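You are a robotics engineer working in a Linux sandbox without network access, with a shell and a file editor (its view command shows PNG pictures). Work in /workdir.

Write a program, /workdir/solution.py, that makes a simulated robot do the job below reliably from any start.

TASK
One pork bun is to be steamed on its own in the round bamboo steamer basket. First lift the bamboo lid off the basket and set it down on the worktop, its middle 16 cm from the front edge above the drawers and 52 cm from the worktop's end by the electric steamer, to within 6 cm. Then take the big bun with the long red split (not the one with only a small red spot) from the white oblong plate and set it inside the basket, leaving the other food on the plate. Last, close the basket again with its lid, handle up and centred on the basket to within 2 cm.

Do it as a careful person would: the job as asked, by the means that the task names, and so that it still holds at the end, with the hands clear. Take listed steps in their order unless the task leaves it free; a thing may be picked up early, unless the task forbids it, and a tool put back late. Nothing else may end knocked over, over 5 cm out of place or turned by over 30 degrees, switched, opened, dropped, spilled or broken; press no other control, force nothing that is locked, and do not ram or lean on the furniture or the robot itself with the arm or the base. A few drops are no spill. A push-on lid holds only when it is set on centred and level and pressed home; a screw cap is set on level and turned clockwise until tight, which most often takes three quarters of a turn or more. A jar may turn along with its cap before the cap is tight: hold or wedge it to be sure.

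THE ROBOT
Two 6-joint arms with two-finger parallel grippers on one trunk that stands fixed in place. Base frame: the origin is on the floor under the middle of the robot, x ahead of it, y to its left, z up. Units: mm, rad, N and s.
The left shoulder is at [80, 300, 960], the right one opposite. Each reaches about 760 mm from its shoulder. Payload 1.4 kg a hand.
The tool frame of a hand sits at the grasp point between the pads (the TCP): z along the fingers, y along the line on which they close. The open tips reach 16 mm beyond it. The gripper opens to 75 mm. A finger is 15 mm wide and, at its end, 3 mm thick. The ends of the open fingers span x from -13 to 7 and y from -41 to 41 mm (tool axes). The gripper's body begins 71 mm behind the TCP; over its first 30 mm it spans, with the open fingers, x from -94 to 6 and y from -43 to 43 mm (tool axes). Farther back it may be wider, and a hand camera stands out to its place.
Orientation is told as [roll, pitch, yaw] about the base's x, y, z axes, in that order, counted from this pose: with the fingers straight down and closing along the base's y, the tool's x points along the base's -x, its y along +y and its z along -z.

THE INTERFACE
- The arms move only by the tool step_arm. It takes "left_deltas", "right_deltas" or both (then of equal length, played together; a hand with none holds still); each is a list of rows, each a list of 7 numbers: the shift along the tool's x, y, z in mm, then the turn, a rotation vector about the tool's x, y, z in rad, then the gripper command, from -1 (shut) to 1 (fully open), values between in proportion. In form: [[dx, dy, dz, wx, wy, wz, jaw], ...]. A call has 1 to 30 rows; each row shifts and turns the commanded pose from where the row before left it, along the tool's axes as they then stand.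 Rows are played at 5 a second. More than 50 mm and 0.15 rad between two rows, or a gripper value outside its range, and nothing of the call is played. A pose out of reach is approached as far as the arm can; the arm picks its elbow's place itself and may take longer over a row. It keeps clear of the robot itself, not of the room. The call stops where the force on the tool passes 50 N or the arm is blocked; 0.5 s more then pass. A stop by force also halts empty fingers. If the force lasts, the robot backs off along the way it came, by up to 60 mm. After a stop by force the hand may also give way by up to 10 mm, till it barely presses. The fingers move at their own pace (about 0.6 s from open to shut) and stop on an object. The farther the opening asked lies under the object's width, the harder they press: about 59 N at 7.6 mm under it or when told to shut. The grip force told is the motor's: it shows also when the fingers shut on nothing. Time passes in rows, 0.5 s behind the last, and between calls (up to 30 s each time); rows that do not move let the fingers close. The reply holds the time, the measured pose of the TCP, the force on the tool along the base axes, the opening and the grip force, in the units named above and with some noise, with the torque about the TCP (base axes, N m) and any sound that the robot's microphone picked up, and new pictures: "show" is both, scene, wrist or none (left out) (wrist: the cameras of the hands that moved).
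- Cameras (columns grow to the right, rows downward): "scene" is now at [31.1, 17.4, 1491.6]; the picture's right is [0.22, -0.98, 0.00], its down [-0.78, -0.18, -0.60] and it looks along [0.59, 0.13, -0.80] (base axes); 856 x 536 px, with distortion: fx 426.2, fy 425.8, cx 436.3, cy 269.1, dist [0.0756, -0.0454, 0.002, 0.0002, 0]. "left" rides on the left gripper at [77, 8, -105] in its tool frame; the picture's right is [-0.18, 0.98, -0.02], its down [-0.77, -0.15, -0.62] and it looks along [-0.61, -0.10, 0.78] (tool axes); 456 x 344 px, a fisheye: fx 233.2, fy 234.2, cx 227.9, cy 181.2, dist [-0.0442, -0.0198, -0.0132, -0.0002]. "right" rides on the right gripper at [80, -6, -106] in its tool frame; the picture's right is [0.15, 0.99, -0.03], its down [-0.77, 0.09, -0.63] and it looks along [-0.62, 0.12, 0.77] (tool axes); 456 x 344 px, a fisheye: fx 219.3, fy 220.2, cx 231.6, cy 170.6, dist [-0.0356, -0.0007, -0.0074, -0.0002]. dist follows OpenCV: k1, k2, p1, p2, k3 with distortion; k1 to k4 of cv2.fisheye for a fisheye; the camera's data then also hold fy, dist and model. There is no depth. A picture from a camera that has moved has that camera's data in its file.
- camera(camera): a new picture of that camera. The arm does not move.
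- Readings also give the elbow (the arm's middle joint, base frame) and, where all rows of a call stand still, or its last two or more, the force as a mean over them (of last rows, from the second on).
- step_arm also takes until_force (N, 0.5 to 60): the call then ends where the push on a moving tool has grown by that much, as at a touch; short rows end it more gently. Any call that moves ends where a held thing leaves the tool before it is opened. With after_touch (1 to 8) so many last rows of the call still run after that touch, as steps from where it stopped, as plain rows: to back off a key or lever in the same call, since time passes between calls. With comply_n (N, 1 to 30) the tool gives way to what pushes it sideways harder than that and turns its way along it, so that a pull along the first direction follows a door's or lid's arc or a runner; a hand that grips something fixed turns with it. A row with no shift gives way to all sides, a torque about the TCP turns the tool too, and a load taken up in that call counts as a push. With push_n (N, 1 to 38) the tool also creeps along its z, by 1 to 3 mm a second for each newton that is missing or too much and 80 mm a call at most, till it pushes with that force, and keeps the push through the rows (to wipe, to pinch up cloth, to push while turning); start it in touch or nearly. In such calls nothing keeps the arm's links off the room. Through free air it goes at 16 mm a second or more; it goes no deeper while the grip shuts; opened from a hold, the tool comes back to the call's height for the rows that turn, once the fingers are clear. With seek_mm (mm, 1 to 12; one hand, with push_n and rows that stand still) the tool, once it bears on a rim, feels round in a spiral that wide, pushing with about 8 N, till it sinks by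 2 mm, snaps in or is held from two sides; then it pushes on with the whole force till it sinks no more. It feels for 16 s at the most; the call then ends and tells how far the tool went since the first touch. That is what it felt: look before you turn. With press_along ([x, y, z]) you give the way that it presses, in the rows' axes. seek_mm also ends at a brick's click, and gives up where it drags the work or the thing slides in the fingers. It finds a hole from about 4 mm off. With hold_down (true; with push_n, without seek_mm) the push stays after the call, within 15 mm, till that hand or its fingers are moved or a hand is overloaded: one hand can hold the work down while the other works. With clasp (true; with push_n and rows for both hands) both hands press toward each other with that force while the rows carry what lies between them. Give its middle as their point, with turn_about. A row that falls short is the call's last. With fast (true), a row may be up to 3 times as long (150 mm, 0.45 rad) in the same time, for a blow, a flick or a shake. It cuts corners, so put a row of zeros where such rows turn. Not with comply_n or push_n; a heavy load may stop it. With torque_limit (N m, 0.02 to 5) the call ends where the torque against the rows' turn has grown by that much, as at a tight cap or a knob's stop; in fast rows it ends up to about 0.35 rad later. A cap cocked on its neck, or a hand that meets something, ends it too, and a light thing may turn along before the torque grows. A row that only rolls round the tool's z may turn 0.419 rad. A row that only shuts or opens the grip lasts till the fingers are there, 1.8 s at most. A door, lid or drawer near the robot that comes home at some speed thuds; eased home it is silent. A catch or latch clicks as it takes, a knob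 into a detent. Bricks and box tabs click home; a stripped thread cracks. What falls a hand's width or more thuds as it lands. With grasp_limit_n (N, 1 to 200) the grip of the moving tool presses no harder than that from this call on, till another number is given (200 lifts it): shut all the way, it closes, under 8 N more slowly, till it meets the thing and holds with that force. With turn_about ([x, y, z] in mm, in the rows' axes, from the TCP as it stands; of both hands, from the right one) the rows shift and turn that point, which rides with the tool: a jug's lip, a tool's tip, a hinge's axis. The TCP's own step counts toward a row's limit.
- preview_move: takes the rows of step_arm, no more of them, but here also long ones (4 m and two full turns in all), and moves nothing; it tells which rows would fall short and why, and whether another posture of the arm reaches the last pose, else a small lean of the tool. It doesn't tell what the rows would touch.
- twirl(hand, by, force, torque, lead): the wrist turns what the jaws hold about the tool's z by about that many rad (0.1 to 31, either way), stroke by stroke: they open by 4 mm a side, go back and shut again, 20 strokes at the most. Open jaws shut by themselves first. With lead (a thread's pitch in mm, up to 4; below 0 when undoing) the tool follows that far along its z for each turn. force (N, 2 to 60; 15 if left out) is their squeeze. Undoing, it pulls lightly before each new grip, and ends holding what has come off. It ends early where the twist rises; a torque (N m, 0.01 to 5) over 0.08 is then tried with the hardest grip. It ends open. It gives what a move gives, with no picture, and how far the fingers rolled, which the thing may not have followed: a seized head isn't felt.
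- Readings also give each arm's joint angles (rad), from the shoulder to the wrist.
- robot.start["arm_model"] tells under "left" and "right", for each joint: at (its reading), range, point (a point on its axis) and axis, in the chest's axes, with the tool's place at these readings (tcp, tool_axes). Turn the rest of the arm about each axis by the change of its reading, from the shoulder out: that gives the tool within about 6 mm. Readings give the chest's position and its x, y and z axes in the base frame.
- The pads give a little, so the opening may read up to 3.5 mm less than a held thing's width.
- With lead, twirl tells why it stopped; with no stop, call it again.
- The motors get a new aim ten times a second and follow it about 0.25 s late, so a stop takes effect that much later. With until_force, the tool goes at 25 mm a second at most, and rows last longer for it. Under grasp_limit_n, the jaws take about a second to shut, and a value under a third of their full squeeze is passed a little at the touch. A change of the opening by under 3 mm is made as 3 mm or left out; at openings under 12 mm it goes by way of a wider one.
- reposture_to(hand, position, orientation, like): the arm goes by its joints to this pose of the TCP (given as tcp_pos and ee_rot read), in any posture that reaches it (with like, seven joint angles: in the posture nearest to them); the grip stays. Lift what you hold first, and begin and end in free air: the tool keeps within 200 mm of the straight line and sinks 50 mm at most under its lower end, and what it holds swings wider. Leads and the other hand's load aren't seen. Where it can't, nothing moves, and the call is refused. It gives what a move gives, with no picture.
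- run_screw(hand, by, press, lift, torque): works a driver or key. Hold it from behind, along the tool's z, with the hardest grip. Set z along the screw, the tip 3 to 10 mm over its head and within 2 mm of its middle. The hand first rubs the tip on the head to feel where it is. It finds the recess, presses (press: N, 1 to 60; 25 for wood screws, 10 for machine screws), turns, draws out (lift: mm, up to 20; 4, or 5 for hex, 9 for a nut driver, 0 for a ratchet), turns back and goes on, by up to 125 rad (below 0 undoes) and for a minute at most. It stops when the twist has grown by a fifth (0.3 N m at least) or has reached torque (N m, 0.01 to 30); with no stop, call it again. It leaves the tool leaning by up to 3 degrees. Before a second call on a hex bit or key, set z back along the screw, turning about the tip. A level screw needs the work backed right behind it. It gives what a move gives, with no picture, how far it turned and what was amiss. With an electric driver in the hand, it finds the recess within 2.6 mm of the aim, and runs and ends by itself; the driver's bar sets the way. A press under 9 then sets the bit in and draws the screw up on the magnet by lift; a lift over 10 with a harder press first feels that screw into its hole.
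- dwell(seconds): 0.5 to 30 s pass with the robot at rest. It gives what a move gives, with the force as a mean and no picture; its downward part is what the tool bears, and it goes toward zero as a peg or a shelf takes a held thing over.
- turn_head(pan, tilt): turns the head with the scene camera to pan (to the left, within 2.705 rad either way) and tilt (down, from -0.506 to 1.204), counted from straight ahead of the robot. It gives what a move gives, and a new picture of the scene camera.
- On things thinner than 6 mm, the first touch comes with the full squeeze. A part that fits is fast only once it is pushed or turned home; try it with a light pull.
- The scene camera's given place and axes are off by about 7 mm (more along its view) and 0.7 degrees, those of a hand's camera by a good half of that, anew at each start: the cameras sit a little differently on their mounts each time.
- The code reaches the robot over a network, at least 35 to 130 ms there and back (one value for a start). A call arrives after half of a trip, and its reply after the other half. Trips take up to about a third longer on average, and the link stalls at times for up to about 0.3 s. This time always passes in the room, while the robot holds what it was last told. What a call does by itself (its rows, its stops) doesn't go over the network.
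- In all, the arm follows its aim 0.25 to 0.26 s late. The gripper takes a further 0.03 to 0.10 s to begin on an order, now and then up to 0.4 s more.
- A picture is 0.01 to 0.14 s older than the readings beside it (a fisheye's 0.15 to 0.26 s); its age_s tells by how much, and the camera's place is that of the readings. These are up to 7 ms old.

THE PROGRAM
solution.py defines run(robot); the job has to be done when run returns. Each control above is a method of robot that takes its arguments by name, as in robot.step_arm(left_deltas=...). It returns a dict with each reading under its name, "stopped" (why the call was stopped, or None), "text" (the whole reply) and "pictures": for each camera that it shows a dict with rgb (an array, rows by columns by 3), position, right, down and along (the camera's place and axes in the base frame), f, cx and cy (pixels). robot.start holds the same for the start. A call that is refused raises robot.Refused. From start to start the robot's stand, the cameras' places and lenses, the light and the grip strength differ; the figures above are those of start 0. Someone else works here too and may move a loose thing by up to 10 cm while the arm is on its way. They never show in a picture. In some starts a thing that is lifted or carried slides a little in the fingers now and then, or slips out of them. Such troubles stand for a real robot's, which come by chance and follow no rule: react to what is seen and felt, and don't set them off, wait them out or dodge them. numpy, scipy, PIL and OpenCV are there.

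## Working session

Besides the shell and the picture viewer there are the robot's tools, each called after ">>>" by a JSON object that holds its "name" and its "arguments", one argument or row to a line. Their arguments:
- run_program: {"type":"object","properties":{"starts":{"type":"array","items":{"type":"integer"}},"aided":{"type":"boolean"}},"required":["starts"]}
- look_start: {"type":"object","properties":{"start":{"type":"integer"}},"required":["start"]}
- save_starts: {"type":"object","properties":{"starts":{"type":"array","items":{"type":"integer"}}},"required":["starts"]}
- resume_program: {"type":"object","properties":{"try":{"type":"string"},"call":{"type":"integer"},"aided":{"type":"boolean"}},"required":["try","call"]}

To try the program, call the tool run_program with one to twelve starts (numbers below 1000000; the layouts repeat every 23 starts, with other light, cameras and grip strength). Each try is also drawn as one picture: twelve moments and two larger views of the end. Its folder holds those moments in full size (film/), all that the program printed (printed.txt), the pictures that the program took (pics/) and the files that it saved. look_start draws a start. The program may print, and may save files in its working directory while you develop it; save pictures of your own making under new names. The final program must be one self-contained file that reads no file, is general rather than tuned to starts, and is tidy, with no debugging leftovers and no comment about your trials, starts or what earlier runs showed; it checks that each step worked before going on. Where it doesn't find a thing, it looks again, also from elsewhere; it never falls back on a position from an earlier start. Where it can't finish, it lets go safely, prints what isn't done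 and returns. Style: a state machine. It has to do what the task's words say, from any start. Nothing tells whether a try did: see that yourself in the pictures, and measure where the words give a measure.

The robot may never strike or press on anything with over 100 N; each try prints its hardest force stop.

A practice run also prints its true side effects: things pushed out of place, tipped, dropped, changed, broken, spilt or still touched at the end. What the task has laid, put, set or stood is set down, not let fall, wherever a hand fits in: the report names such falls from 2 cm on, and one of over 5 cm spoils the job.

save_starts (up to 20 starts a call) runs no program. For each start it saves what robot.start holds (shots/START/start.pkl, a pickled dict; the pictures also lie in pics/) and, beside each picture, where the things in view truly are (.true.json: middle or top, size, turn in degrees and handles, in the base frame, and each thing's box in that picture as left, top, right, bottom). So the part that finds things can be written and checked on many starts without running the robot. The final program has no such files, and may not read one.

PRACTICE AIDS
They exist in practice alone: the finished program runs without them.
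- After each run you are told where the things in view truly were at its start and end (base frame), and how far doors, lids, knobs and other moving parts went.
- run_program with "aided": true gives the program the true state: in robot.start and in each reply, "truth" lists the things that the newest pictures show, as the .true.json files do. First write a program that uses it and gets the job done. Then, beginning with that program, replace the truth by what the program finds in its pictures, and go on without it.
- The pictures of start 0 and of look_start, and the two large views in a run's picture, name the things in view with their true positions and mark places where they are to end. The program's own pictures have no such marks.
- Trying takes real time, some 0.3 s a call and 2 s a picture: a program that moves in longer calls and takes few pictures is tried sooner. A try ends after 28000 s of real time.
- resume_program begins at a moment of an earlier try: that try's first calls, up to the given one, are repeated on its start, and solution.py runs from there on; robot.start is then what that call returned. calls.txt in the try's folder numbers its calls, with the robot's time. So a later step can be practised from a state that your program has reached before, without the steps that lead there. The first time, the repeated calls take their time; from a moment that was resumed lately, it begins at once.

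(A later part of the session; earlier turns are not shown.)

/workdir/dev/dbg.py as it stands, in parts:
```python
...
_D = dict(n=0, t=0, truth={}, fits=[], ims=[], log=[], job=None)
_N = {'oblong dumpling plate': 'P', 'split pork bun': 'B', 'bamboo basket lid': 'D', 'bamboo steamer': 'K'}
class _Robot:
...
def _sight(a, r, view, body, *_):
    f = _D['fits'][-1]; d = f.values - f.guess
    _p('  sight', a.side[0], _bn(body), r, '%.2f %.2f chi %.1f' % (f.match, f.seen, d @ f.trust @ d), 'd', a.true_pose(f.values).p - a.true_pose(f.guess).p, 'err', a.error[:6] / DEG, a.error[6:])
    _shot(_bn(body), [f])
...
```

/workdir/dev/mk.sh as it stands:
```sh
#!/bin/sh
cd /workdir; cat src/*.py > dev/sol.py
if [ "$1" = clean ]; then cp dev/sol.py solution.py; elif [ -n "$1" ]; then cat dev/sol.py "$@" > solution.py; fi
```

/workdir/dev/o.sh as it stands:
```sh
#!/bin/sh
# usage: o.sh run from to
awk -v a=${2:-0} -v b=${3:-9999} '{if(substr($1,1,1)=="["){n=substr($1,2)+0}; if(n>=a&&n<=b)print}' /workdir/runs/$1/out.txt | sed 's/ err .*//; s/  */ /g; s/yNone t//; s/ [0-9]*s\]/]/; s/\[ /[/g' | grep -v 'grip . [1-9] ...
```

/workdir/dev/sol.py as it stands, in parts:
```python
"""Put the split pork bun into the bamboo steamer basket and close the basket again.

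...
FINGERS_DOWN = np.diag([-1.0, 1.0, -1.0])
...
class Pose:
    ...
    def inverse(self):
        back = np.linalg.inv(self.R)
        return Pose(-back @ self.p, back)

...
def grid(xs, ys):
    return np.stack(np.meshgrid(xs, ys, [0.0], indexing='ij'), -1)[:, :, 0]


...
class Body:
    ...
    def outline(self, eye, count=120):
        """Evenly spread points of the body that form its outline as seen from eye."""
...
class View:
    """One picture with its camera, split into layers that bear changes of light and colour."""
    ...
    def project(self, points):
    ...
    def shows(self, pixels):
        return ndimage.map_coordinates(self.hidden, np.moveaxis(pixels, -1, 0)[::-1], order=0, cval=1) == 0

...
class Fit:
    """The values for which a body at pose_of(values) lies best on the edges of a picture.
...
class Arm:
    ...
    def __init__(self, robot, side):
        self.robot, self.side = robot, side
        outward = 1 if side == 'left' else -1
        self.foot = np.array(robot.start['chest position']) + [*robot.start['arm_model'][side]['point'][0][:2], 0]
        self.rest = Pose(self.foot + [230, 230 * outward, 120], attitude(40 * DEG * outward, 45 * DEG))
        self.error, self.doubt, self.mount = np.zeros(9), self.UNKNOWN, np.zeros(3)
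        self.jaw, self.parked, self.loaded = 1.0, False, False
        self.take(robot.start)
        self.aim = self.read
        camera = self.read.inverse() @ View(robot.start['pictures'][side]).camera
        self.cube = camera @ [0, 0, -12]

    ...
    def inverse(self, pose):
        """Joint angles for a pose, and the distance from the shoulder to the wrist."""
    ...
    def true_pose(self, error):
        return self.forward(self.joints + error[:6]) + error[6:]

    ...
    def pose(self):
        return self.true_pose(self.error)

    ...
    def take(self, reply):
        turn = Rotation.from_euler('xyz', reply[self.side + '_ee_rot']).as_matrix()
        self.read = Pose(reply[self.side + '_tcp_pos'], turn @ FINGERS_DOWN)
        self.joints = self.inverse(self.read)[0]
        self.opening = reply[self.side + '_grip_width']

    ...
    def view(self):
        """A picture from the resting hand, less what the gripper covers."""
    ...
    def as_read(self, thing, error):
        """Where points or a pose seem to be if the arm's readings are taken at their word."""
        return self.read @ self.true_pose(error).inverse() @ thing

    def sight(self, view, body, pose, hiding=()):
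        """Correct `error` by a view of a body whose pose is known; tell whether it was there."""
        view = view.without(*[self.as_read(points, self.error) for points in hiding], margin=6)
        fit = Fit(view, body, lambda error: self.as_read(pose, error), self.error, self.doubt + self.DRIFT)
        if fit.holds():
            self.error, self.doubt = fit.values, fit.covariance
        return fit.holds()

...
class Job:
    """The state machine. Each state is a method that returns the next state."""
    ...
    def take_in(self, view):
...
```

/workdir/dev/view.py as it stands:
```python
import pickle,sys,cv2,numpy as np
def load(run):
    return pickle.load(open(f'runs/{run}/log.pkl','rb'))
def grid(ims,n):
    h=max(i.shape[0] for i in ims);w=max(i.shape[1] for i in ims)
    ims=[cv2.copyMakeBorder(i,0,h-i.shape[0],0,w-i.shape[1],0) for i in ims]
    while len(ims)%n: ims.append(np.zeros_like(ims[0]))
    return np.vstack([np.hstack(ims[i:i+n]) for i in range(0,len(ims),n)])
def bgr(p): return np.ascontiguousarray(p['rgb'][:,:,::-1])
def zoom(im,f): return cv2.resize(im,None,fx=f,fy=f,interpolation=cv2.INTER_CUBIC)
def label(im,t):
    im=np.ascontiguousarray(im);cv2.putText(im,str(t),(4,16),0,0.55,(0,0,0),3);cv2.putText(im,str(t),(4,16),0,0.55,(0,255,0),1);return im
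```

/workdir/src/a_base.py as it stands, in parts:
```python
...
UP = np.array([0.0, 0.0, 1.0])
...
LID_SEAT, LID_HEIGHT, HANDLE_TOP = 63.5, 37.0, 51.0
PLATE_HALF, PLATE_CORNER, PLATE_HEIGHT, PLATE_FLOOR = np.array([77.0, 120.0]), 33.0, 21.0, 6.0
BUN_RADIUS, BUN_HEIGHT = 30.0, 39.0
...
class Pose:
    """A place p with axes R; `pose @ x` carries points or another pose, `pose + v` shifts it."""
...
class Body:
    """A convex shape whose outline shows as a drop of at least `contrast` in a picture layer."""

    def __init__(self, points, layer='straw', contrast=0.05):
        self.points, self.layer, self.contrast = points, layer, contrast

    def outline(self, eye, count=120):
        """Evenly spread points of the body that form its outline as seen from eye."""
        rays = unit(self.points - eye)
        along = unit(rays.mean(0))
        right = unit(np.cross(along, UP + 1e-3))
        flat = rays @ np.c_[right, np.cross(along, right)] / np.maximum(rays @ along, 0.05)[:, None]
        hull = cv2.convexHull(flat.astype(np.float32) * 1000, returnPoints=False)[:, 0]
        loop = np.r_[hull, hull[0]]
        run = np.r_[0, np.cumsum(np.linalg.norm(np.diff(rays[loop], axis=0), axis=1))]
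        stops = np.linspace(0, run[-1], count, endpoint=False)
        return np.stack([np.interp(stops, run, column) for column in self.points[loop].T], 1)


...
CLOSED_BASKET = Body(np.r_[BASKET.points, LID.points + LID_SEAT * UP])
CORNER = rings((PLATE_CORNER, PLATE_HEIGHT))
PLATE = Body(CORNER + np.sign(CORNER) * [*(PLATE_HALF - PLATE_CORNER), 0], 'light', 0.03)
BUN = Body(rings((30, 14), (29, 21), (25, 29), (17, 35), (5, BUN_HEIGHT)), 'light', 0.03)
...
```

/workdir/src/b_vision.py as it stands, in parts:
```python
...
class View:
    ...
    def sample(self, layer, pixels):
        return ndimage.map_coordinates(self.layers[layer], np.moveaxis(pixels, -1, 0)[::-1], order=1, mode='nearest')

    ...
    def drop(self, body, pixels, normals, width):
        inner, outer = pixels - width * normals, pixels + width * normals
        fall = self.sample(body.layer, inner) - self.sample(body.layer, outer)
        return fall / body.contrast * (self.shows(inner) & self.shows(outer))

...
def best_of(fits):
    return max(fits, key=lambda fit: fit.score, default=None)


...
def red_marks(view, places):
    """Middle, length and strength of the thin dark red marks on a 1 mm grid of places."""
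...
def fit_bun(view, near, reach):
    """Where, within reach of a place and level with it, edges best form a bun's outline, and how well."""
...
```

View /workdir/tmp/a.png

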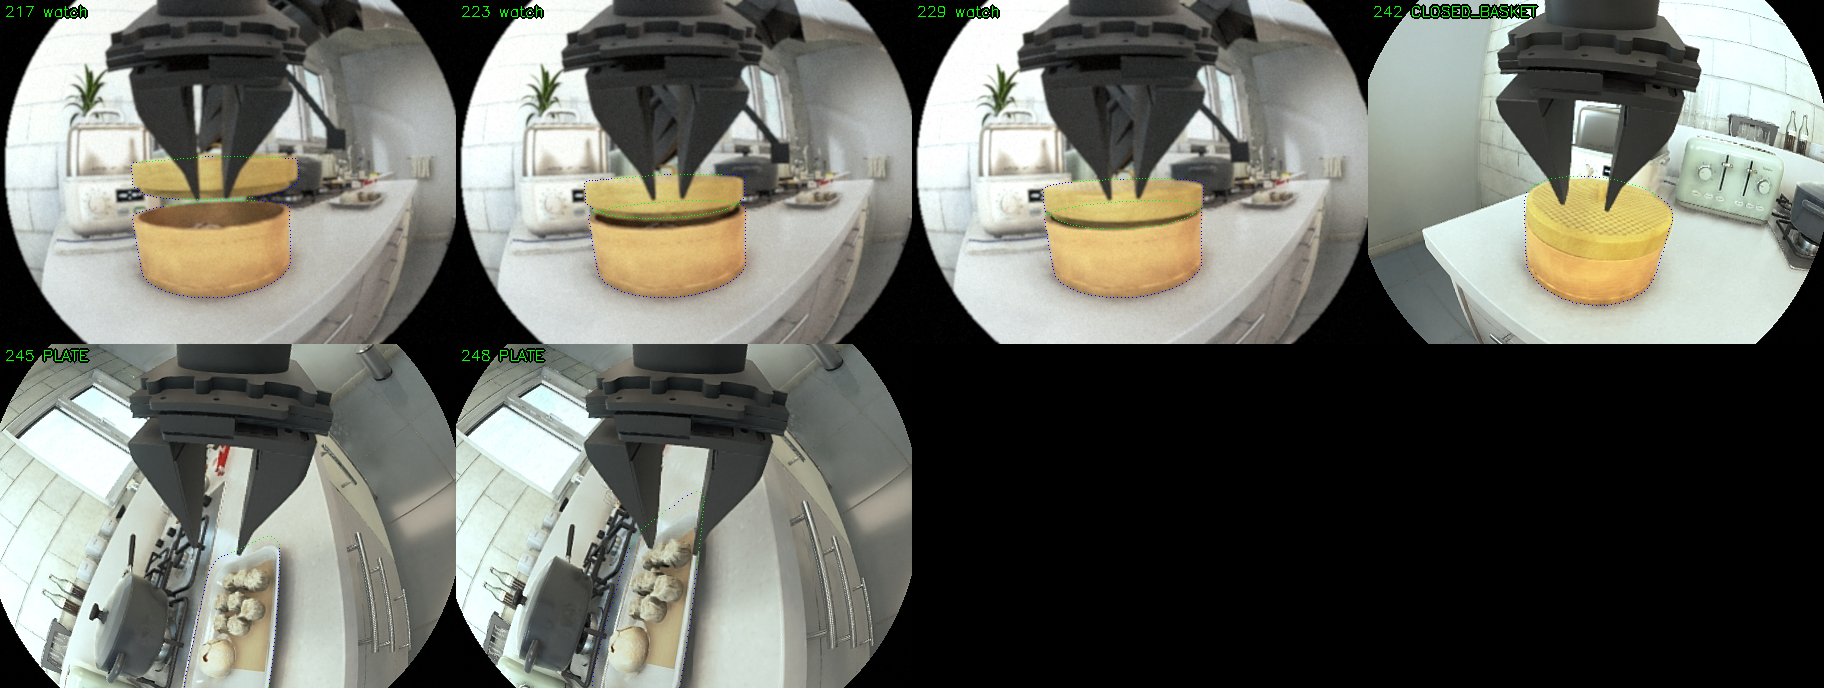

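```bash
cd /workdir && grep 'sight\|mount' runs/017_start12/out.txt | sed 's/  */ /g' | head -42 | cut -c1-150
```

```text
[12 23s] mount r [0. 0. 0.] ['0.68', '0.46']
[12 23s] sight r CLOSED_BASKET True 0.99 0.71 chi 2.1 d [-11. -9.9 -1.2] err [ 0.1 -0.2 0.1 2.3 -1.8 -1.5] [-4.4 -0.9 2.1]
[15 30s] mount r [0. 0. 0.] ['0.60', '0.32']
[15 30s] sight r PLATE True 0.99 0.67 chi 7.8 d [-4.4 -5.2 -6.6] err [-0.2 -0. 0.3 2.2 0.2 -6.1] [-5.9 -7.4 -0.4]
[18 33s] mount r [0. 0. 0.] ['0.57', '0.46']
[18 33s] sight r PLATE True 0.90 0.53 chi 3.7 d [ 5.3 3.7 -1.3] err [-0.1 -0.2 0.1 2.8 -0. -5.9] [ 0.4 -4.3 -3.2]
[47 81s] mount r [-1.5 -4.5 -2.8] ['0.68', '0.56']
[47 81s] sight r CLOSED_BASKET True 1.00 0.77 chi 0.9 d [ 0.1 -1.7 3. ] err [-0.1 -0.3 0. 2.6 -0. -5.8] [-0.1 -6.9 -1.4]
[50 86s] sight r CLOSED_BASKET True 0.88 0.56 chi 0.5 d [-1.1 1.5 0.9] err [ 0. -0.2 0.1 2.8 -0.1 -5.4] [-0.1 -5.9 0.8]
[53 88s] sight r CLOSED_BASKET True 0.75 0.57 chi 0.9 d [ 1.2 -2.9 -0.4] err [-0.1 -0.2 0.1 3.1 -0.5 -5.4] [ 0.9 -7.1 1.6]
[81 127s] sight r BASKET True 1.00 0.86 chi 0.5 d [ 0.6 2.3 -0.1] err [-0.1 -0.2 0.1 2.8 0. -5.4] [ 1.1 -6.7 1.6]
[84 130s] sight r BASKET True 0.93 0.68 chi 1.5 d [-3.3 -1.3 -2.5] err [-0.1 0. 0. 3.5 0.2 -5.3] [-0.2 -7.4 2. ]
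[87 135s] sight r PLATE False 0.53 0.95 chi 3.3 d [ 9.6 -0.3 -0. ] err [-0.1 0. 0. 3.5 0.2 -5.3] [-0.2 -7.4 2. ]
[96 151s] sight r BASKET True 1.00 0.87 chi 1.4 d [3.8 1.5 2.2] err [-0.1 0.1 -0.2 3. 0.1 -5.2] [ 1.1 -7.2 2.7]
[99 154s] sight r BASKET True 0.94 0.65 chi 1.0 d [-2.4 -1.3 -2.3] err [-0.1 0.3 -0.2 3.5 0.1 -5.3] [ 0.1 -7.8 3.1]
[102 159s] sight r PLATE True 0.62 1.00 chi 8.0 d [12.7 1.4 -2.7] err [ 1.1 0.5 0.2 4. 0.6 -4.9] [ 9.9 -18.2 5. ]
[105 162s] sight r PLATE True 0.72 0.90 chi 0.1 d [-0.4 -0. -1.3] err [ 1.1 0.6 0.2 4.1 0.6 -4.9] [ 10. -18.6 4.6]
[130 209s] sight r BASKET True 1.00 0.82 chi 0.8 d [2.6 1.7 2. ] err [-0.1 0.2 -0.3 3. -0. -5.2] [ 0.4 -6.4 3.2]
[133 213s] sight r LID True 1.00 0.55 chi 0.3 d [ 0.5 2.2 -0.7] err [-0. 0.2 -0.3 3.1 0.1 -5.1] [ 1.2 -5.4 2.1]
[136 216s] sight r LID True 1.00 0.68 chi 0.2 d [-0.4 -0.7 1.4] err [-0. 0.1 -0.3 2.9 0. -5.1] [ 0.5 -5.7 3. ]
[156 244s] mount l [0. 0. 0.] ['1.00', '0.42']
[156 244s] sight l BASKET True 0.64 1.00 chi 4.9 d [-11.6 -8.3 23.3] err [-0.7 -1.2 -0.6 -1.2 -1.1 1.6] [-10.1 0.9 5.7]
[162 249s] mount l [0. 0. 0.] ['0.96', '0.43']
[162 249s] sight l BASKET True 1.00 0.62 chi 0.1 d [-0. -0.2 -0.5] err [-0.8 -1.2 -0.5 -1.3 -1.1 1.8] [-10.5 0.9 4.9]
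[168 254s] mount l [0. 0. 0.] ['0.81', '0.45']
[168 254s] sight l BASKET True 0.97 0.62 chi 0.0 d [-0.3 -0. -0.2] err [-0.8 -1.2 -0.5 -1.4 -1. 1.8] [-11.1 1. 4.2]
[171 256s] mount l [0. 0. 0.] ['0.89', '0.41']
[171 256s] sight l BASKET True 0.97 0.62 chi 0.0 d [-0.1 0.1 -0.2] err [-0.8 -1.2 -0.5 -1.5 -1. 1.8] [-11.4 1.1 3.9]
[188 283s] sight r CLOSED_BASKET True 0.73 0.75 chi 0.4 d [ 0.5 0.1 -1.8] err [-0. 0.2 -0.2 3. -0.2 -5.1] [ 1. -4.9 2.7]
[191 286s] sight r CLOSED_BASKET True 0.69 0.62 chi 1.8 d [-0.3 -0.8 -4.9] err [-0.1 0.4 0. 3.6 -0.1 -5. ] [ 2.2 -4.4 2.9]
[194 289s] sight r CLOSED_BASKET True 0.69 0.57 chi 3.2 d [ 6.7 -0.4 -1.4] err [-0.3 0.5 0.1 3.7 -0. -4.8] [ 8.7 -3.5 3.6]
[217 316s] mount l [-3.3 -0.1 3.4] ['0.63', '0.51']
[217 316s] sight l BASKET True 0.98 0.80 chi 2.3 d [-3. 5.3 -1.9] err [-0.7 -1.3 -0.4 -1.9 -0.8 2.4] [-16. 5.5 1.2]
[223 322s] sight l BASKET True 0.99 0.65 chi 0.1 d [-0.5 0.6 0.4] err [-0.7 -1.3 -0.4 -1.9 -0.9 2.4] [-16.4 6.1 1.6]
[229 327s] sight l BASKET True 1.00 0.63 chi 0.0 d [0.1 0.1 0. ] err [-0.7 -1.3 -0.4 -1.9 -1. 2.3] [-16.2 6.3 1.7]
[242 352s] sight r CLOSED_BASKET True 0.88 0.74 chi 3.3 d [-3.2 1.4 4.9] err [-0.2 0.4 -0.1 3.4 -0. -5.2] [ 4.5 -3.1 5.8]
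[245 358s] sight r PLATE True 0.64 0.64 chi 7.0 d [12.4 1.1 -4.2] err [ 0.9 0.4 0. 3.8 -1. -5.3] [13.1 -8.4 4.8]
[248 361s] sight r PLATE True 0.79 0.51 chi 10.9 d [ 8.5 -0.1 -2.9] err [ 1.2 0.5 -0.5 4.9 -2.5 -5.3] [21.4 -8.3 4.1]
[270 392s] sight r CLOSED_BASKET True 0.92 0.74 chi 5.9 d [-10.4 6.6 5.1] err [ 1.8 0.4 -0.8 5.2 -2.2 -5. ] [14.2 -6.8 7.3]
[273 398s] sight r PLATE True 0.76 0.68 chi 0.1 d [-0.4 -0.4 -0.8] err [ 1.8 0.4 -0.8 5.1 -2.3 -5.1] [13.7 -6.9 6.9]
[276 401s] sight r PLATE True 0.79 0.53 chi 3.3 d [ 3.6 0.4 -2.7] err [ 1.9 0.6 -1. 5.9 -2.8 -5. ] [18.2 -7. 6.6]
[302 436s] sight r CLOSED_BASKET True 0.91 0.74 chi 1.5 d [-3.4 3.4 3. ] err [ 2.2 0.5 -1.1 5.6 -2.8 -4.7] [14.8 -6.5 7.5]
```

```bash
cd /workdir && cat > dev/rp.py <<'E'
import sys,re;sys.path.insert(0,'dev')
import sol
from sol import *
import view as V
np.set_printoptions(precision=1,suppress=True,linewidth=200)
FITS=[]
_old=Fit.__init__
def _init(s,*a,**k): _old(s,*a,**k);FITS.append(s)
Fit.__init__=_init
N={'oblong dumpling plate':'P','split pork bun':'B','bamboo basket lid':'D','bamboo steamer':'K','round pork bun':'R'}
def truths(r): return {N[t['name']]:t for t in r.get('truth',[]) if t['name'] in N and 'centre' in t}
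class Rb:
    def step_arm(s,**k): return s.r
    def camera(s,**k): return s.r
def draw(im,view,body,pose,col,Z=1,o=(0,0)):
    px=view.project(pose@body.outline(pose.inverse()@view.camera.p))
    for p,ok in zip(px,view.shows(px)):
        if ok: cv2.circle(im,tuple(int(x) for x in (p-o+.5)*Z),int(Z>2),col,-1)
def replay(run):
    """yields n, job, reply, arm (None for head), body name, state"""
    L=V.load(run);rb=Rb();rb.start=L[0][1];j=Job(rb);tag={};st=None
    for l in open(f'runs/{run}/out.txt'):
        m=re.match(r'\[(\d+) \d+s\] ([A-Z_]+)$',l)
        if m: st=m[2]
        m=re.match(r'\[(\d+) .*?sight (.) (\w+)',l)
        if m: tag[int(m[1])]=(j.arms[m[2]=='r'],m[3],st)
        m=re.match(r'\[(\d+) \d+s\]\s+basket',l)
        if m: tag[int(m[1])]=(None,'head',st)
    for n,r in L[1:]:
        if n not in tag:
            if 'scene' in r['pictures'] and n>10: tag[n]=(None,'headfail',st)
            else: continue
        rb.r=dict(r,stopped=None);yield (n,j,r,*tag[n])
E
cat > tmp/f.py <<'E'
import sys;sys.path.insert(0,'dev')
from rp import *
ims=[]
for run in sys.argv[1:]:
    seen=Counter()
    for n,j,r,a,name,st in replay(run):
        if a is None:
            try:j.take_in(View(r['pictures']['scene']))
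            except Setback as e: pass
        elif name=='PLATE':
            seen[st]+=1
            if seen[st]==2 or (seen[st]==1 and st=='MOVE_BUN'):
                ims.append(V.label(V.bgr(r['pictures'][a.side])[::-1,::-1][110:],f'{run[4:]} {n}'))
cv2.imwrite('tmp/a.png',V.grid(ims,4))
E
OMP_NUM_THREADS=1 python3 tmp/f.py 017_start{12,6,11,2,15}
```

```text
(no output)
```

View /workdir/tmp/a.png

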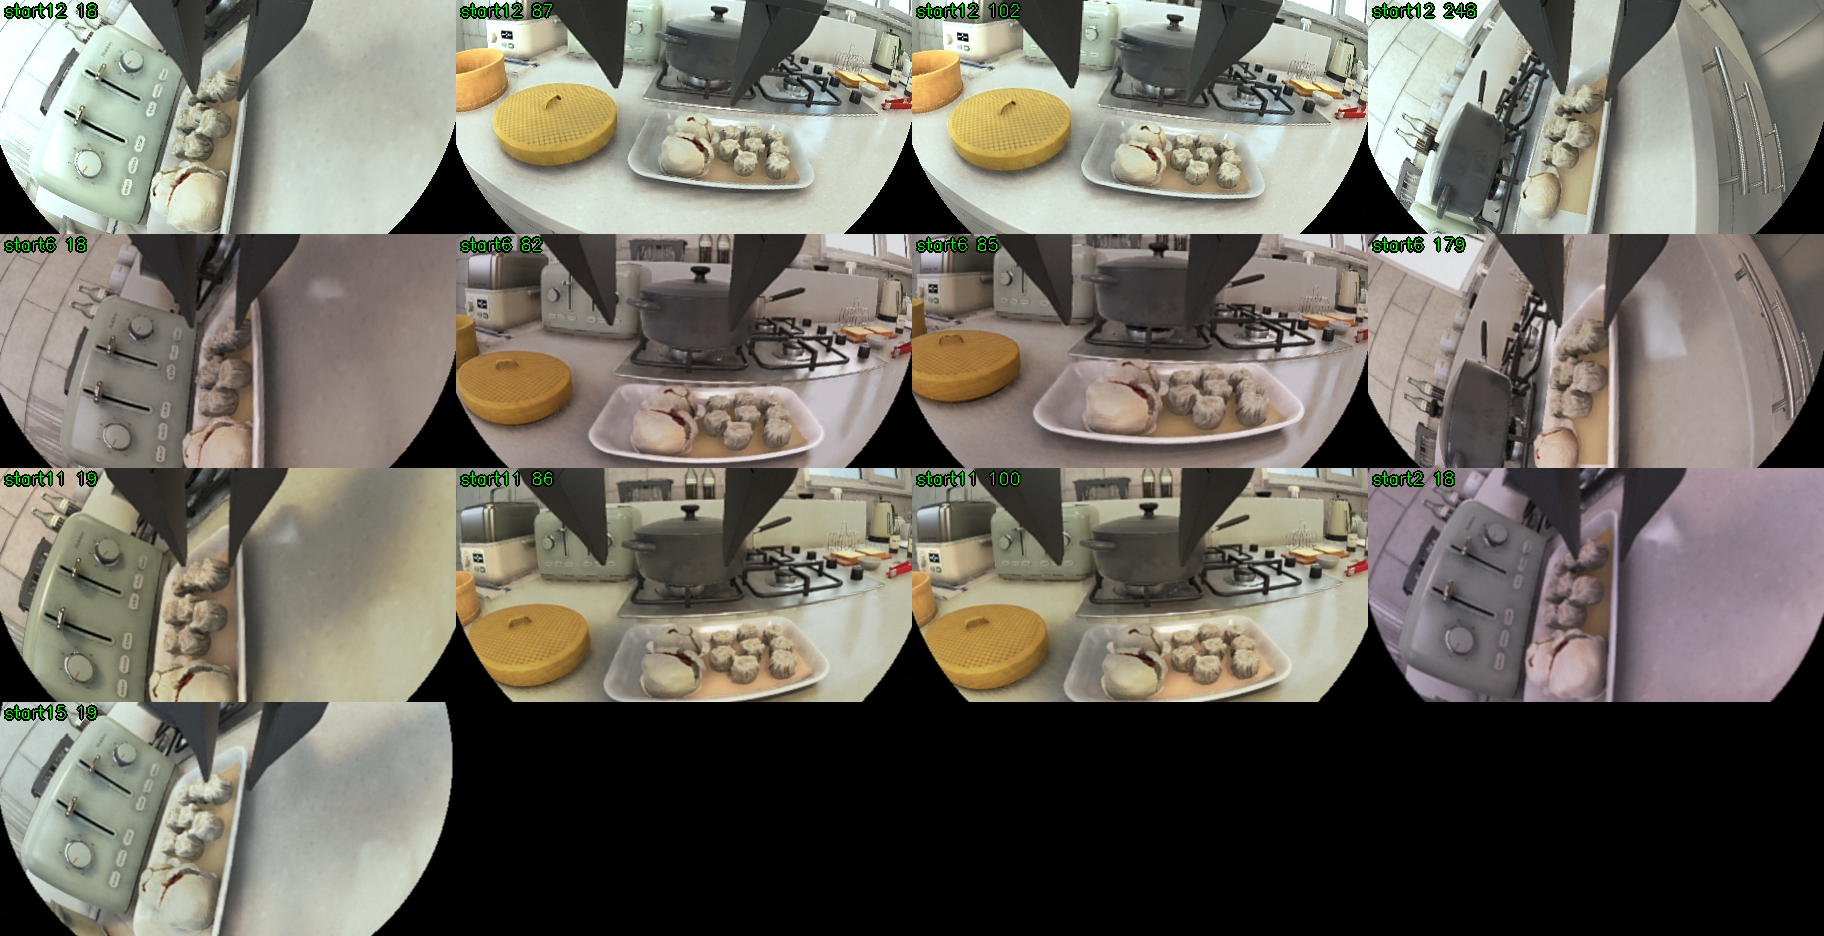

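```bash
cd /workdir && dev/o.sh 017_start11 0 100 | grep -v 'truth'; dev/o.sh 017_start11 140 190 | grep -v 'truth'; echo; dev/o.sh 017_start6 | grep -v 'sight\|mount\|plan'
```

```text
[8] basket [165.9 -246. -0. ] lid [165.4 -246. 63.5] [-0. 0.] strap 86 plate [378.4 -436.1] 2.3 bun [348.5 -390.8 6. ]
[8] plan_bun_move left m -46 take m-46 y-20 l54 leave m20 y-11 l40
[8] FETCH_PLATE
[8] plan_plate_slide right m 15
[12] mount r [0. 0. 0.] ['0.69', '0.47']
[12] sight r CLOSED_BASKET True 1.00 0.68 chi 0.6 d [1.6 -5.7 -7.8]
[16] mount r [0. 0. 0.] ['1.00', '0.36']
[16] sight r PLATE True 1.00 0.63 chi 5.7 d [0. 4.5 -2.9]
[19] mount r [-0.5 -4. 1.7] ['0.52', '0.50']
[19] sight r PLATE True 0.91 0.48 chi 3.1 d [5.1 -1.1 4.4]
[26] touch r True [0.9 0.4 0.8]
[33] grip r 0 4.5
[41] basket [165.8 -246. -0. ] lid [165.5 -246. 63.5] [-0. 0.] strap 88 plate [158.6 -776.4] 0.5 bun [127. -730.5 6. ]
[41] OPEN_BASKET
[41] plan_lid_move left m 15 take m15 y289 l56 leave m55 y-37 l56
[45] mount l [5.2 3.8 -1.5] ['0.60', '0.64']
[45] sight l CLOSED_BASKET True 1.00 0.78 chi 0.3 d [4.6 -1.5 -1.9]
[48] sight l CLOSED_BASKET True 0.97 0.63 chi 0.8 d [0.5 -3.8 1. ]
[51] sight l CLOSED_BASKET True 0.93 0.57 chi 0.5 d [1.5 1.6 -0.4]
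[55] settle l [-2.5 -0.5 -4.1] slack 20
[59] touch l True [0.5 -1. 3.9]
[61] grip l 0 7.3
[65] settle l [-1.1 0.3 -2.5] slack 5
[70] touch l True [0.6 -1.2 3.2]
[76] basket [165. -247.2 -0. ] lid [161.8 -518.5 0. ] [-0. 0.] strap -30 plate [158.6 -776.5] 0.5 bun [127.1 -731. 6. ]
[76] MOVE_BUN
[76] plan_bun_move right m 10 take m21 y-3 l51 leave m2 y45 l60
[80] sight r BASKET True 1.00 0.87 chi 1.0 d [-2.7 -4.4 -0.7]
[83] sight r BASKET True 0.91 0.53 chi 0.9 d [-0.1 0.8 -3.4]
[86] sight r PLATE False 0.50 0.89 chi 3.2 d [6.2 -1.4 -1.7]
move_bun: the plate is no longer where it was
[86] RECOVER
[90] basket [165. -247.2 -0. ] lid [161.8 -518.6 0. ] [-0. 0.] strap -32 plate [158.7 -776.5] 0.5 bun [127.7 -730.8 6. ]
[90] MOVE_BUN
[90] plan_bun_move right m 10 take m21 y-3 l51 leave m2 y45 l60
[94] sight r BASKET True 1.00 0.88 chi 0.4 d [0.1 -0.6 2.3]
[97] sight r BASKET True 0.90 0.57 chi 0.4 d [-1.1 -0.4 -2.4]
[100] sight r PLATE False 0.59 0.85 chi 10.0 d [7.3 7.9 -2.5]
move_bun: the plate is no longer where it was
[100] RECOVER
[142] sight r PLATE False 0.49 0.93 chi 3.1 d [7.2 -0.7 -3.4]
move_bun: the plate is no longer where it was
[142] RECOVER
[146] basket [164.9 -247.2 -0. ] lid [161.8 -518.5 -0. ] [-0. 0.] strap -32 plate [158.6 -776.4] 0.5 bun [127.8 -730.9 6. ]
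[146] MOVE_BUN
[146] plan_bun_move right m 10 take m21 y-3 l51 leave m2 y45 l60
[150] sight r BASKET True 1.00 0.85 chi 0.3 d [1. 0.5 1.9]
[153] sight r BASKET True 0.95 0.53 chi 0.5 d [1.4 -0.8 -2.5]
[156] sight r PLATE True 0.68 0.94 chi 9.8 d [10.9 -6.3 -9.4]
[159] sight r PLATE True 0.73 1.00 chi 3.4 d [0.6 -4.1 2.8]
[166] grip r 0 22.4
[172] settle r [1.1 1.8 6.5] slack 7
look: the split bun is not in sight
look: the split bun is not in sight
look: the split bun is not in sight
look: the split bun is not in sight
look: the split bun is not in sight
[186] FINISH

[8] basket [168. -245.9 -0. ] lid [167.5 -246.2 63.5] [-0. 0.] strap -84 plate [376.3 -436.8] 2.2 bun [348.6 -392.6 6. ]
[8] truth D [163.5 -239.8 87.3] y-84.0 t0 B [341.3 -383.8 20.3]  K [163.5 -239.8 33.3] y-84.0 t0
[8] FETCH_PLATE
[25] touch r True [0.9 1. 0.2]
[32] grip r 0 5.9
[40] basket [168. -245.9 -0. ] lid [167.1 -246. 63.5] [-0. 0.] strap -86 plate [168.7 -777.6] 2.0 bun [138.4 -732.2 6. ]
[40] truth D [163.5 -239.8 87.3] y-84.0 t0 B [129.4 -724. 21.3]  K [163.5 -239.8 33.3] y-84.0 t0 P [161.2 -771.9 8.3] y-82.0 t0
[40] OPEN_BASKET
[55] touch l True [-0.8 0.3 2.7]
[57] grip l 0 7.6
[61] settle l [-1.4 0.4 -2.9] slack 4
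[66] touch l True [0.9 -0.6 2.6]
[72] basket [167.2 -246.3 -0. ] lid [166.5 -500.2 0. ] [-0. 0.] strap -30 plate [168.8 -777.7] 2.1 bun [137.9 -732.4 6. ]
[72] truth D [160.7 -494.1 23.3] y-36.0 t0 B [129.4 -724. 21.3]  K [162.5 -239.7 33.3] y-84.0 t0 P [161.2 -771.9 8.3] y-82.0 t0
[72] MOVE_BUN
[92] grip r 0 34.7
[99] settle r [-1.3 1.4 -2.7] slack 1
[105] basket [155.6 -251.2 -0. ] lid [166.5 -500.1 -0. ] [-0. 0.] strap -32 plate [168.8 -777.7] 2.0 bun True
[105] truth D [160.7 -494.1 23.3] y-36.0 t0 B [132.5 -255.4 30.3]  K [151.9 -244.5 33.3] y-84.0 t0 P [161.2 -771.9 8.3] y-82.0 t0
[105] CLOSE_BASKET
[121] touch l True [0.8 0.3 4.2]
[123] grip l 0 7.6
[127] settle l [-1.1 0.8 -6. ] slack 12
[137] watch 0.96 0.57 guess [0.7 -0.1 96. ] seen [-3.6 -10.6 99.7] [-1.1 -0.5] true (array([-1., -7., 90.]), 1)
[141] settle l [-2.1 0.5 -3. ] slack 103
[143] watch 1.00 0.37 guess [-2.9 0.6 78.5] seen [-2.5 1.1 79.9] [1. 0.5] true (array([1., 3., 68.]), 1)
[147] settle l [-1.2 -0.8 -2. ] slack 104
[149] watch 1.00 0.37 guess [-1.5 -0.7 76.5] seen [-0.9 1.6 75.9] [0.5 -0. ] true (array([2., 4., 65.]), 0)
[153] settle l [-1.2 0.5 -1.8] slack 103
[155] watch 1.00 0.38 guess [-1.6 0.6 76.7] seen [-1.6 0. 77.7] [0.2 0.4] true (array([1., 3., 66.]), 1)
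[160] touch l True [1. -0.8 0.6]
[169] basket [156.7 -246.5 -0. ] lid [158.4 -246.3 63.5] [-0. 0.] strap -10 plate [168.9 -777.7] 2.1 bun True
[169] truth D [155.4 -239.9 87.3] y-16.0 t0 K [151.3 -240.4 33.3] y-85.0 t0 P [161.2 -771.9 8.3] y-82.0 t0
[169] RETURN_PLATE
[187] touch r True [0.8 0.1 1.2]
[191] grip r 0 4.5
[200] basket [156.7 -246.5 -0. ] lid [159.2 -246.5 63.5] [-0. 0.] strap -10 plate [374.3 -440.8] 1.1 bun True
[200] truth D [155.4 -239.9 87.3] y-16.0 t0 K [151.3 -240.4 33.3] y-85.0 t0
[200] FINISH
```

```bash
cd /workdir && python3 - <<'E'
s=open('src/a_base.py').read()
s=s.replace('''    """A convex shape whose outline shows as a drop of at least `contrast` in a picture layer."""

    def __init__(self, points, layer='straw', contrast=0.05):
        self.points, self.layer, self.contrast = points, layer, contrast
''','''    """A convex shape whose outline shows in a picture layer as a drop, or a ridge, of at least `contrast`."""

    def __init__(self, points, layer='straw', contrast=0.05, ridge=False):
        self.points, self.layer, self.contrast, self.ridge = points, layer, contrast, ridge
''').replace("0], 'light', 0.03)","0], 'light', 0.02, ridge=True)").replace("np.array([77.0, 120.0]), 33.0","np.array([74.5, 117.5]), 31.0")
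open('src/a_base.py','w').write(s)
s=open('src/b_vision.py').read()
s=s.replace('''        inner, outer = pixels - width * normals, pixels + width * normals
        fall = self.sample(body.layer, inner) - self.sample(body.layer, outer)
''','''        """How far the layer drops across an outline, in units of the body's contrast."""
        inner, outer = (pixels + way * (width + 1.2 * body.ridge) * normals for way in (-1, 1))
        within, beyond = self.sample(body.layer, inner), self.sample(body.layer, outer)
        fall = within - beyond
        if body.ridge:
            fall = self.sample(body.layer, pixels) - (within + beyond) / 2 - np.abs(fall) / 5
''')
open('src/b_vision.py','w').write(s)
E
dev/mk.sh; cat > dev/t_rp.py <<'E'
import sys;sys.path.insert(0,'dev')
from rp import *
ims=[]
for run in sys.argv[1:]:
    seen=Counter();print(run)
    for n,j,r,a,name,st in replay(run):
        if a is None:
            try:j.take_in(View(r['pictures']['scene']))
            except Setback as e: pass
            if not seen[st,'h']:
                seen[st,'h']=1;f=[f for f in FITS if f.body is PLATE];f=best_of(f[-10:]) if n<10 else f[-1];print(' head',n,'%.2f %.2f'%(f.match,f.seen),np.linalg.norm(j.plate.R,axis=0)[:2]*PLATE_HALF)
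            continue
        v=a.view();body=getattr(sol,name);pose={'PLATE':j.plate,'LID':j.lid}.get(name,j.basket)
        if st=='CLOSE_BASKET':continue
        ok=a.sight(v,body,pose,[j.basket@CLOSED_BASKET.points] if name=='PLATE' else []);f=FITS[-1];d=f.values-f.guess
        if name=='PLATE':
            seen[st]+=1
            if seen[st]<=2:
                print('  ',n,st,'%.2f %.2f chi %.1f'%(f.match,f.seen,d@f.trust@d),a.true_pose(f.values).p-a.true_pose(f.guess).p)
            if seen[st]==2 or (seen[st]==1 and st=='MOVE_BUN'):
                im=V.bgr(r['pictures'][a.side]);draw(im,f.view,PLATE,f.pose,(255,0,0))
                if not j.bun_inside and j.bun is not None:draw(im,f.view,BUN,a.as_read(Pose(j.bun),f.values),(0,200,0))
                ims.append(V.label(im[::-1,::-1][110:],f'{run[4:]} {n}'))
cv2.imwrite('tmp/a.png',V.grid(ims,4))
E
OMP_NUM_THREADS=1 python3 dev/t_rp.py 017_start{12,6,11,2,15} 016_start0
cat > tmp/f.py <<'E'
import sys;sys.path.insert(0,'dev')
from rp import *
ims=[]
for run in sys.argv[1:]:
    for n,j,r,a,name,st in replay(run):
        if a is None:
            v=View(r['pictures']['scene'])
            try:j.take_in(v)
            except Setback as e:
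                b=np.array(truths(r)['B']['centre']);c=v.project(b).astype(int);sl=np.s_[c[1]-45:c[1]+45,c[0]-55:c[0]+55]
                ims.append(V.zoom(V.bgr(r['pictures']['scene'])[sl],4))
                for l in('straw','red'): ims.append(V.zoom(cv2.applyColorMap(np.clip(v.layers[l][sl]*500,0,255).astype(np.uint8),2),4))
                fl=j.plate@grid(*[np.arange(-half, half) for half in PLATE_HALF - 15]) + PLATE_FLOOR * UP;top=34*UP
                for m,l,s in red_marks(v,fl+top):print(run,m-b,l,s,fit_bun(v,m-top,22))
                break
cv2.imwrite('tmp/b.png',V.grid(ims,3))
E
OMP_NUM_THREADS=1 python3 tmp/f.py 017_start{11,2}
```

```text
017_start12
 head 8 0.89 0.87 [ 72.3 112.4]
017_start11 [ -58.3 -547.8    5.2] 40.41362154035641 0.13274191 (array([ 488.7, -338.8,  913.2]), np.float32(0.4273329))
017_start11 [ -29.3 -562.1    5.2] 13.856167959914268 0.12913768 (array([ 528.7, -353.1,  913.2]), np.float32(0.29970387))
017_start11 [ -39.3 -498.     5.2] 87.87977880090985 0.10817163 (array([ 512.7, -332. ,  913.2]), np.float32(0.32225195))
017_start11 [ -16.6 -527.9    5.2] 25.305354221423805 0.11311315 (array([ 527.4, -347.9,  913.2]), np.float32(0.51121616))
017_start11 [  -7.  -564.7    5.2] 19.721484195136192 0.12174312 (array([ 524. , -382.7,  913.2]), np.float32(0.16317236))
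017_start2 [305.1 696.9  32.1] 15.445785572497057 0.112452105 (array([855.1, 348.9, 917.1]), np.float32(0.5751566))
017_start2 [307.1 668.7  32.1] 13.085475117746451 0.11270436 (array([859.1, 330.7, 917.1]), np.float32(0.65104747))
017_start2 [309.1 642.5  32.1] 15.53008723464777 0.14655979 (array([861.1, 291.5, 917.1]), np.float32(0.5986645))
017_start2 [310.7 599.   32.1] 10.549623947249847 0.10870312 (array([858.7, 260. , 917.1]), np.float32(0.43705845))Traceback (most recent call last):
  File "/workdir/dev/t_rp.py", line 13, in <module>
    v=a.view();body=getattr(sol,name);pose={'PLATE':j.plate,'LID':j.lid}.get(name,j.basket)
  File "/workdir/dev/sol.py", line 617, in view
    self.play(np.zeros((2, 6)))
    ~~~~~~~~~^^^^^^^^^^^^^^^^^^
  File "/workdir/dev/sol.py", line 544, in play
    self.take(reply)
    ~~~~~~~~~^^^^^^^
  File "/workdir/dev/sol.py", line 535, in take
    turn = Rotation.from_euler('xyz', reply[self.side + '_ee_rot']).as_matrix()
                                      ~~~~~^^^^^^^^^^^^^^^^^^^^^^^
KeyError: 'right_ee_rot'
```

```bash
cd /workdir && python3 - <<'E'
s=open('dev/rp.py').read()
s=s.replace("tag={};st=None","tag={};st=None;op={'l':75,'r':75};ops={}")
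s=s.replace("        if m: tag[int(m[1])]=(j.arms[m[2]=='r'],m[3],st)\n","""        if m: tag[int(m[1])]=(j.arms[m[2]=='r'],m[3],st);ops[int(m[1])]=op[m[2]]
        m=re.match(r'\\[(\\d+) .*?grip (.) \\S+ (\\S+)',l)
        if m: op[m[2]]=float(m[3])
""")
s=s.replace("        rb.r=dict(r,stopped=None);","""        a=tag[n][0]
        if a:
            st0=L[0][1];a.take(st0);mt=a.read.inverse()@View(st0['pictures'][a.side]).camera;rd=View(r['pictures'][a.side]).camera@mt.inverse()
            r={a.side+'_tcp_pos':rd.p,a.side+'_ee_rot':Rotation.from_matrix(rd.R@FINGERS_DOWN).as_euler('xyz'),a.side+'_grip_width':ops[n],**r}
        rb.r=dict(r,stopped=None);""")
open('dev/rp.py','w').write(s)
E
OMP_NUM_THREADS=1 python3 dev/t_rp.py 017_start{12,6,11,2,15} 016_start0
```

```text
017_start12
 head 8 0.89 0.87 [ 72.3 112.4]
   15 FETCH_PLATE 0.99 0.68 chi 7.5 [-1.3 -3.9 -6.9]
   18 FETCH_PLATE 0.88 0.55 chi 0.7 [-0.9 -3.2  1.3]
 head 43 0.47 1.00 [ 74.8 119.7]
 head 77 0.71 1.00 [ 74.8 119.7]
   87 MOVE_BUN 0.18 0.32 chi 0.9 [1.  0.4 1.5]
 head 92 0.71 1.00 [ 74.8 119.7]
   102 MOVE_BUN 0.24 0.31 chi 1.5 [1.3 0.6 2. ]
 head 126 0.71 1.00 [ 74.8 119.7]
 head 184 0.77 0.90 [ 74.8 119.7]
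   245 RETURN_PLATE 0.00 0.00 chi 0.0 [0. 0. 0.]
   248 RETURN_PLATE 0.00 0.00 chi 0.0 [0. 0. 0.]
017_start6
 head 8 0.96 0.95 [ 70.  115.8]
   15 FETCH_PLATE 1.00 0.73 chi 4.1 [ 5.8  4.6 -3. ]
   18 FETCH_PLATE 0.88 0.56 chi 0.4 [ 1.2 -0.1  2.2]
 head 40 0.60 1.00 [ 70.  117.6]
 head 72 0.99 1.00 [ 70.  117.6]
   82 MOVE_BUN 0.93 1.00 chi 1.6 [ 3.5 -0.1  3.7]
   85 MOVE_BUN 0.87 1.00 chi 0.3 [ 0.7 -1.3  1.2]
 head 105 0.99 1.00 [ 70.  117.6]
 head 169 0.99 1.00 [ 70.  117.6]
   176 RETURN_PLATE 0.88 0.70 chi 0.3 [-0.3  2.1  0.2]
   179 RETURN_PLATE 0.84 0.53 chi 0.2 [ 0.8 -0.8  0.4]
 head 200 0.65 1.00 [ 70.  115.7]
017_start11
 head 8 1.00 1.00 [ 75.  112.5]
   16 FETCH_PLATE 1.00 0.64 chi 4.7 [ 3.4  3.  -3.5]
   19 FETCH_PLATE 0.92 0.49 chi 1.9 [ 3.9 -0.6  4.7]
 head 41 0.49 1.00 [ 74.4 114.3]
 head 76 1.00 1.00 [ 74.4 114.3]
   86 MOVE_BUN 0.79 0.84 chi 4.3 [0.7 2.4 6.7]
 head 90 1.00 1.00 [ 74.4 114.3]
   100 MOVE_BUN 0.78 0.81 chi 4.2 [2.  3.4 5.6]
 head 178 0.99 1.00 [ 74.4 114.2]
017_start2
 head 8 0.95 0.95 [ 72.1 115.5]
   15 FETCH_PLATE 0.96 0.67 chi 1.7 [5.9 1.3 1.9]
   18 FETCH_PLATE 0.88 0.55 chi 0.9 [-0.3 -2.8  0.9]
 head 42 0.57 1.00 [ 74.6 115. ]
017_start15
 head 8 1.00 1.00 [ 71.6 115.3]
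   16 FETCH_PLATE 0.98 0.78 chi 3.4 [-6.1  6.5  0.7]
   19 FETCH_PLATE 0.90 0.66 chi 0.3 [ 0.5 -0.9  1.2]
 head 38 0.55 0.88 [ 71.6 115.3]
 head 62 0.70 1.00 [ 72.3 111.8]
 head 94 0.41 1.00 [ 83.4 121.6]
 head 149 0.76 1.00 [ 83.5 121.6]
016_start0
 head 8 0.98 0.98 [ 71.1 120.2]
   16 FETCH_PLATE 0.99 0.69 chi 1.3 [-3.4  3.4  0.3]
   19 FETCH_PLATE 0.85 0.55 chi 0.1 [-0.3  0.5  0.6]
 head 42 0.23 1.00 [ 71.  121.8]
 head 78 1.00 1.00 [ 71.  121.8]
   88 MOVE_BUN 0.91 1.00 chi 3.9 [-0.5  4.7  6.3]
   91 MOVE_BUN 0.88 1.00 chi 0.6 [ 0.6 -1.7  0.6]
 head 108 1.00 1.00 [ 71.  121.9]
 head 169 1.00 1.00 [ 71.  121.9]
   176 RETURN_PLATE 0.92 0.69 chi 1.9 [-1.5  0.9  4.2]
   179 RETURN_PLATE 0.88 0.55 chi 0.5 [ 1.3 -0.9 -0.5]
 head 200 0.49 1.00 [ 71.1 120. ]
```

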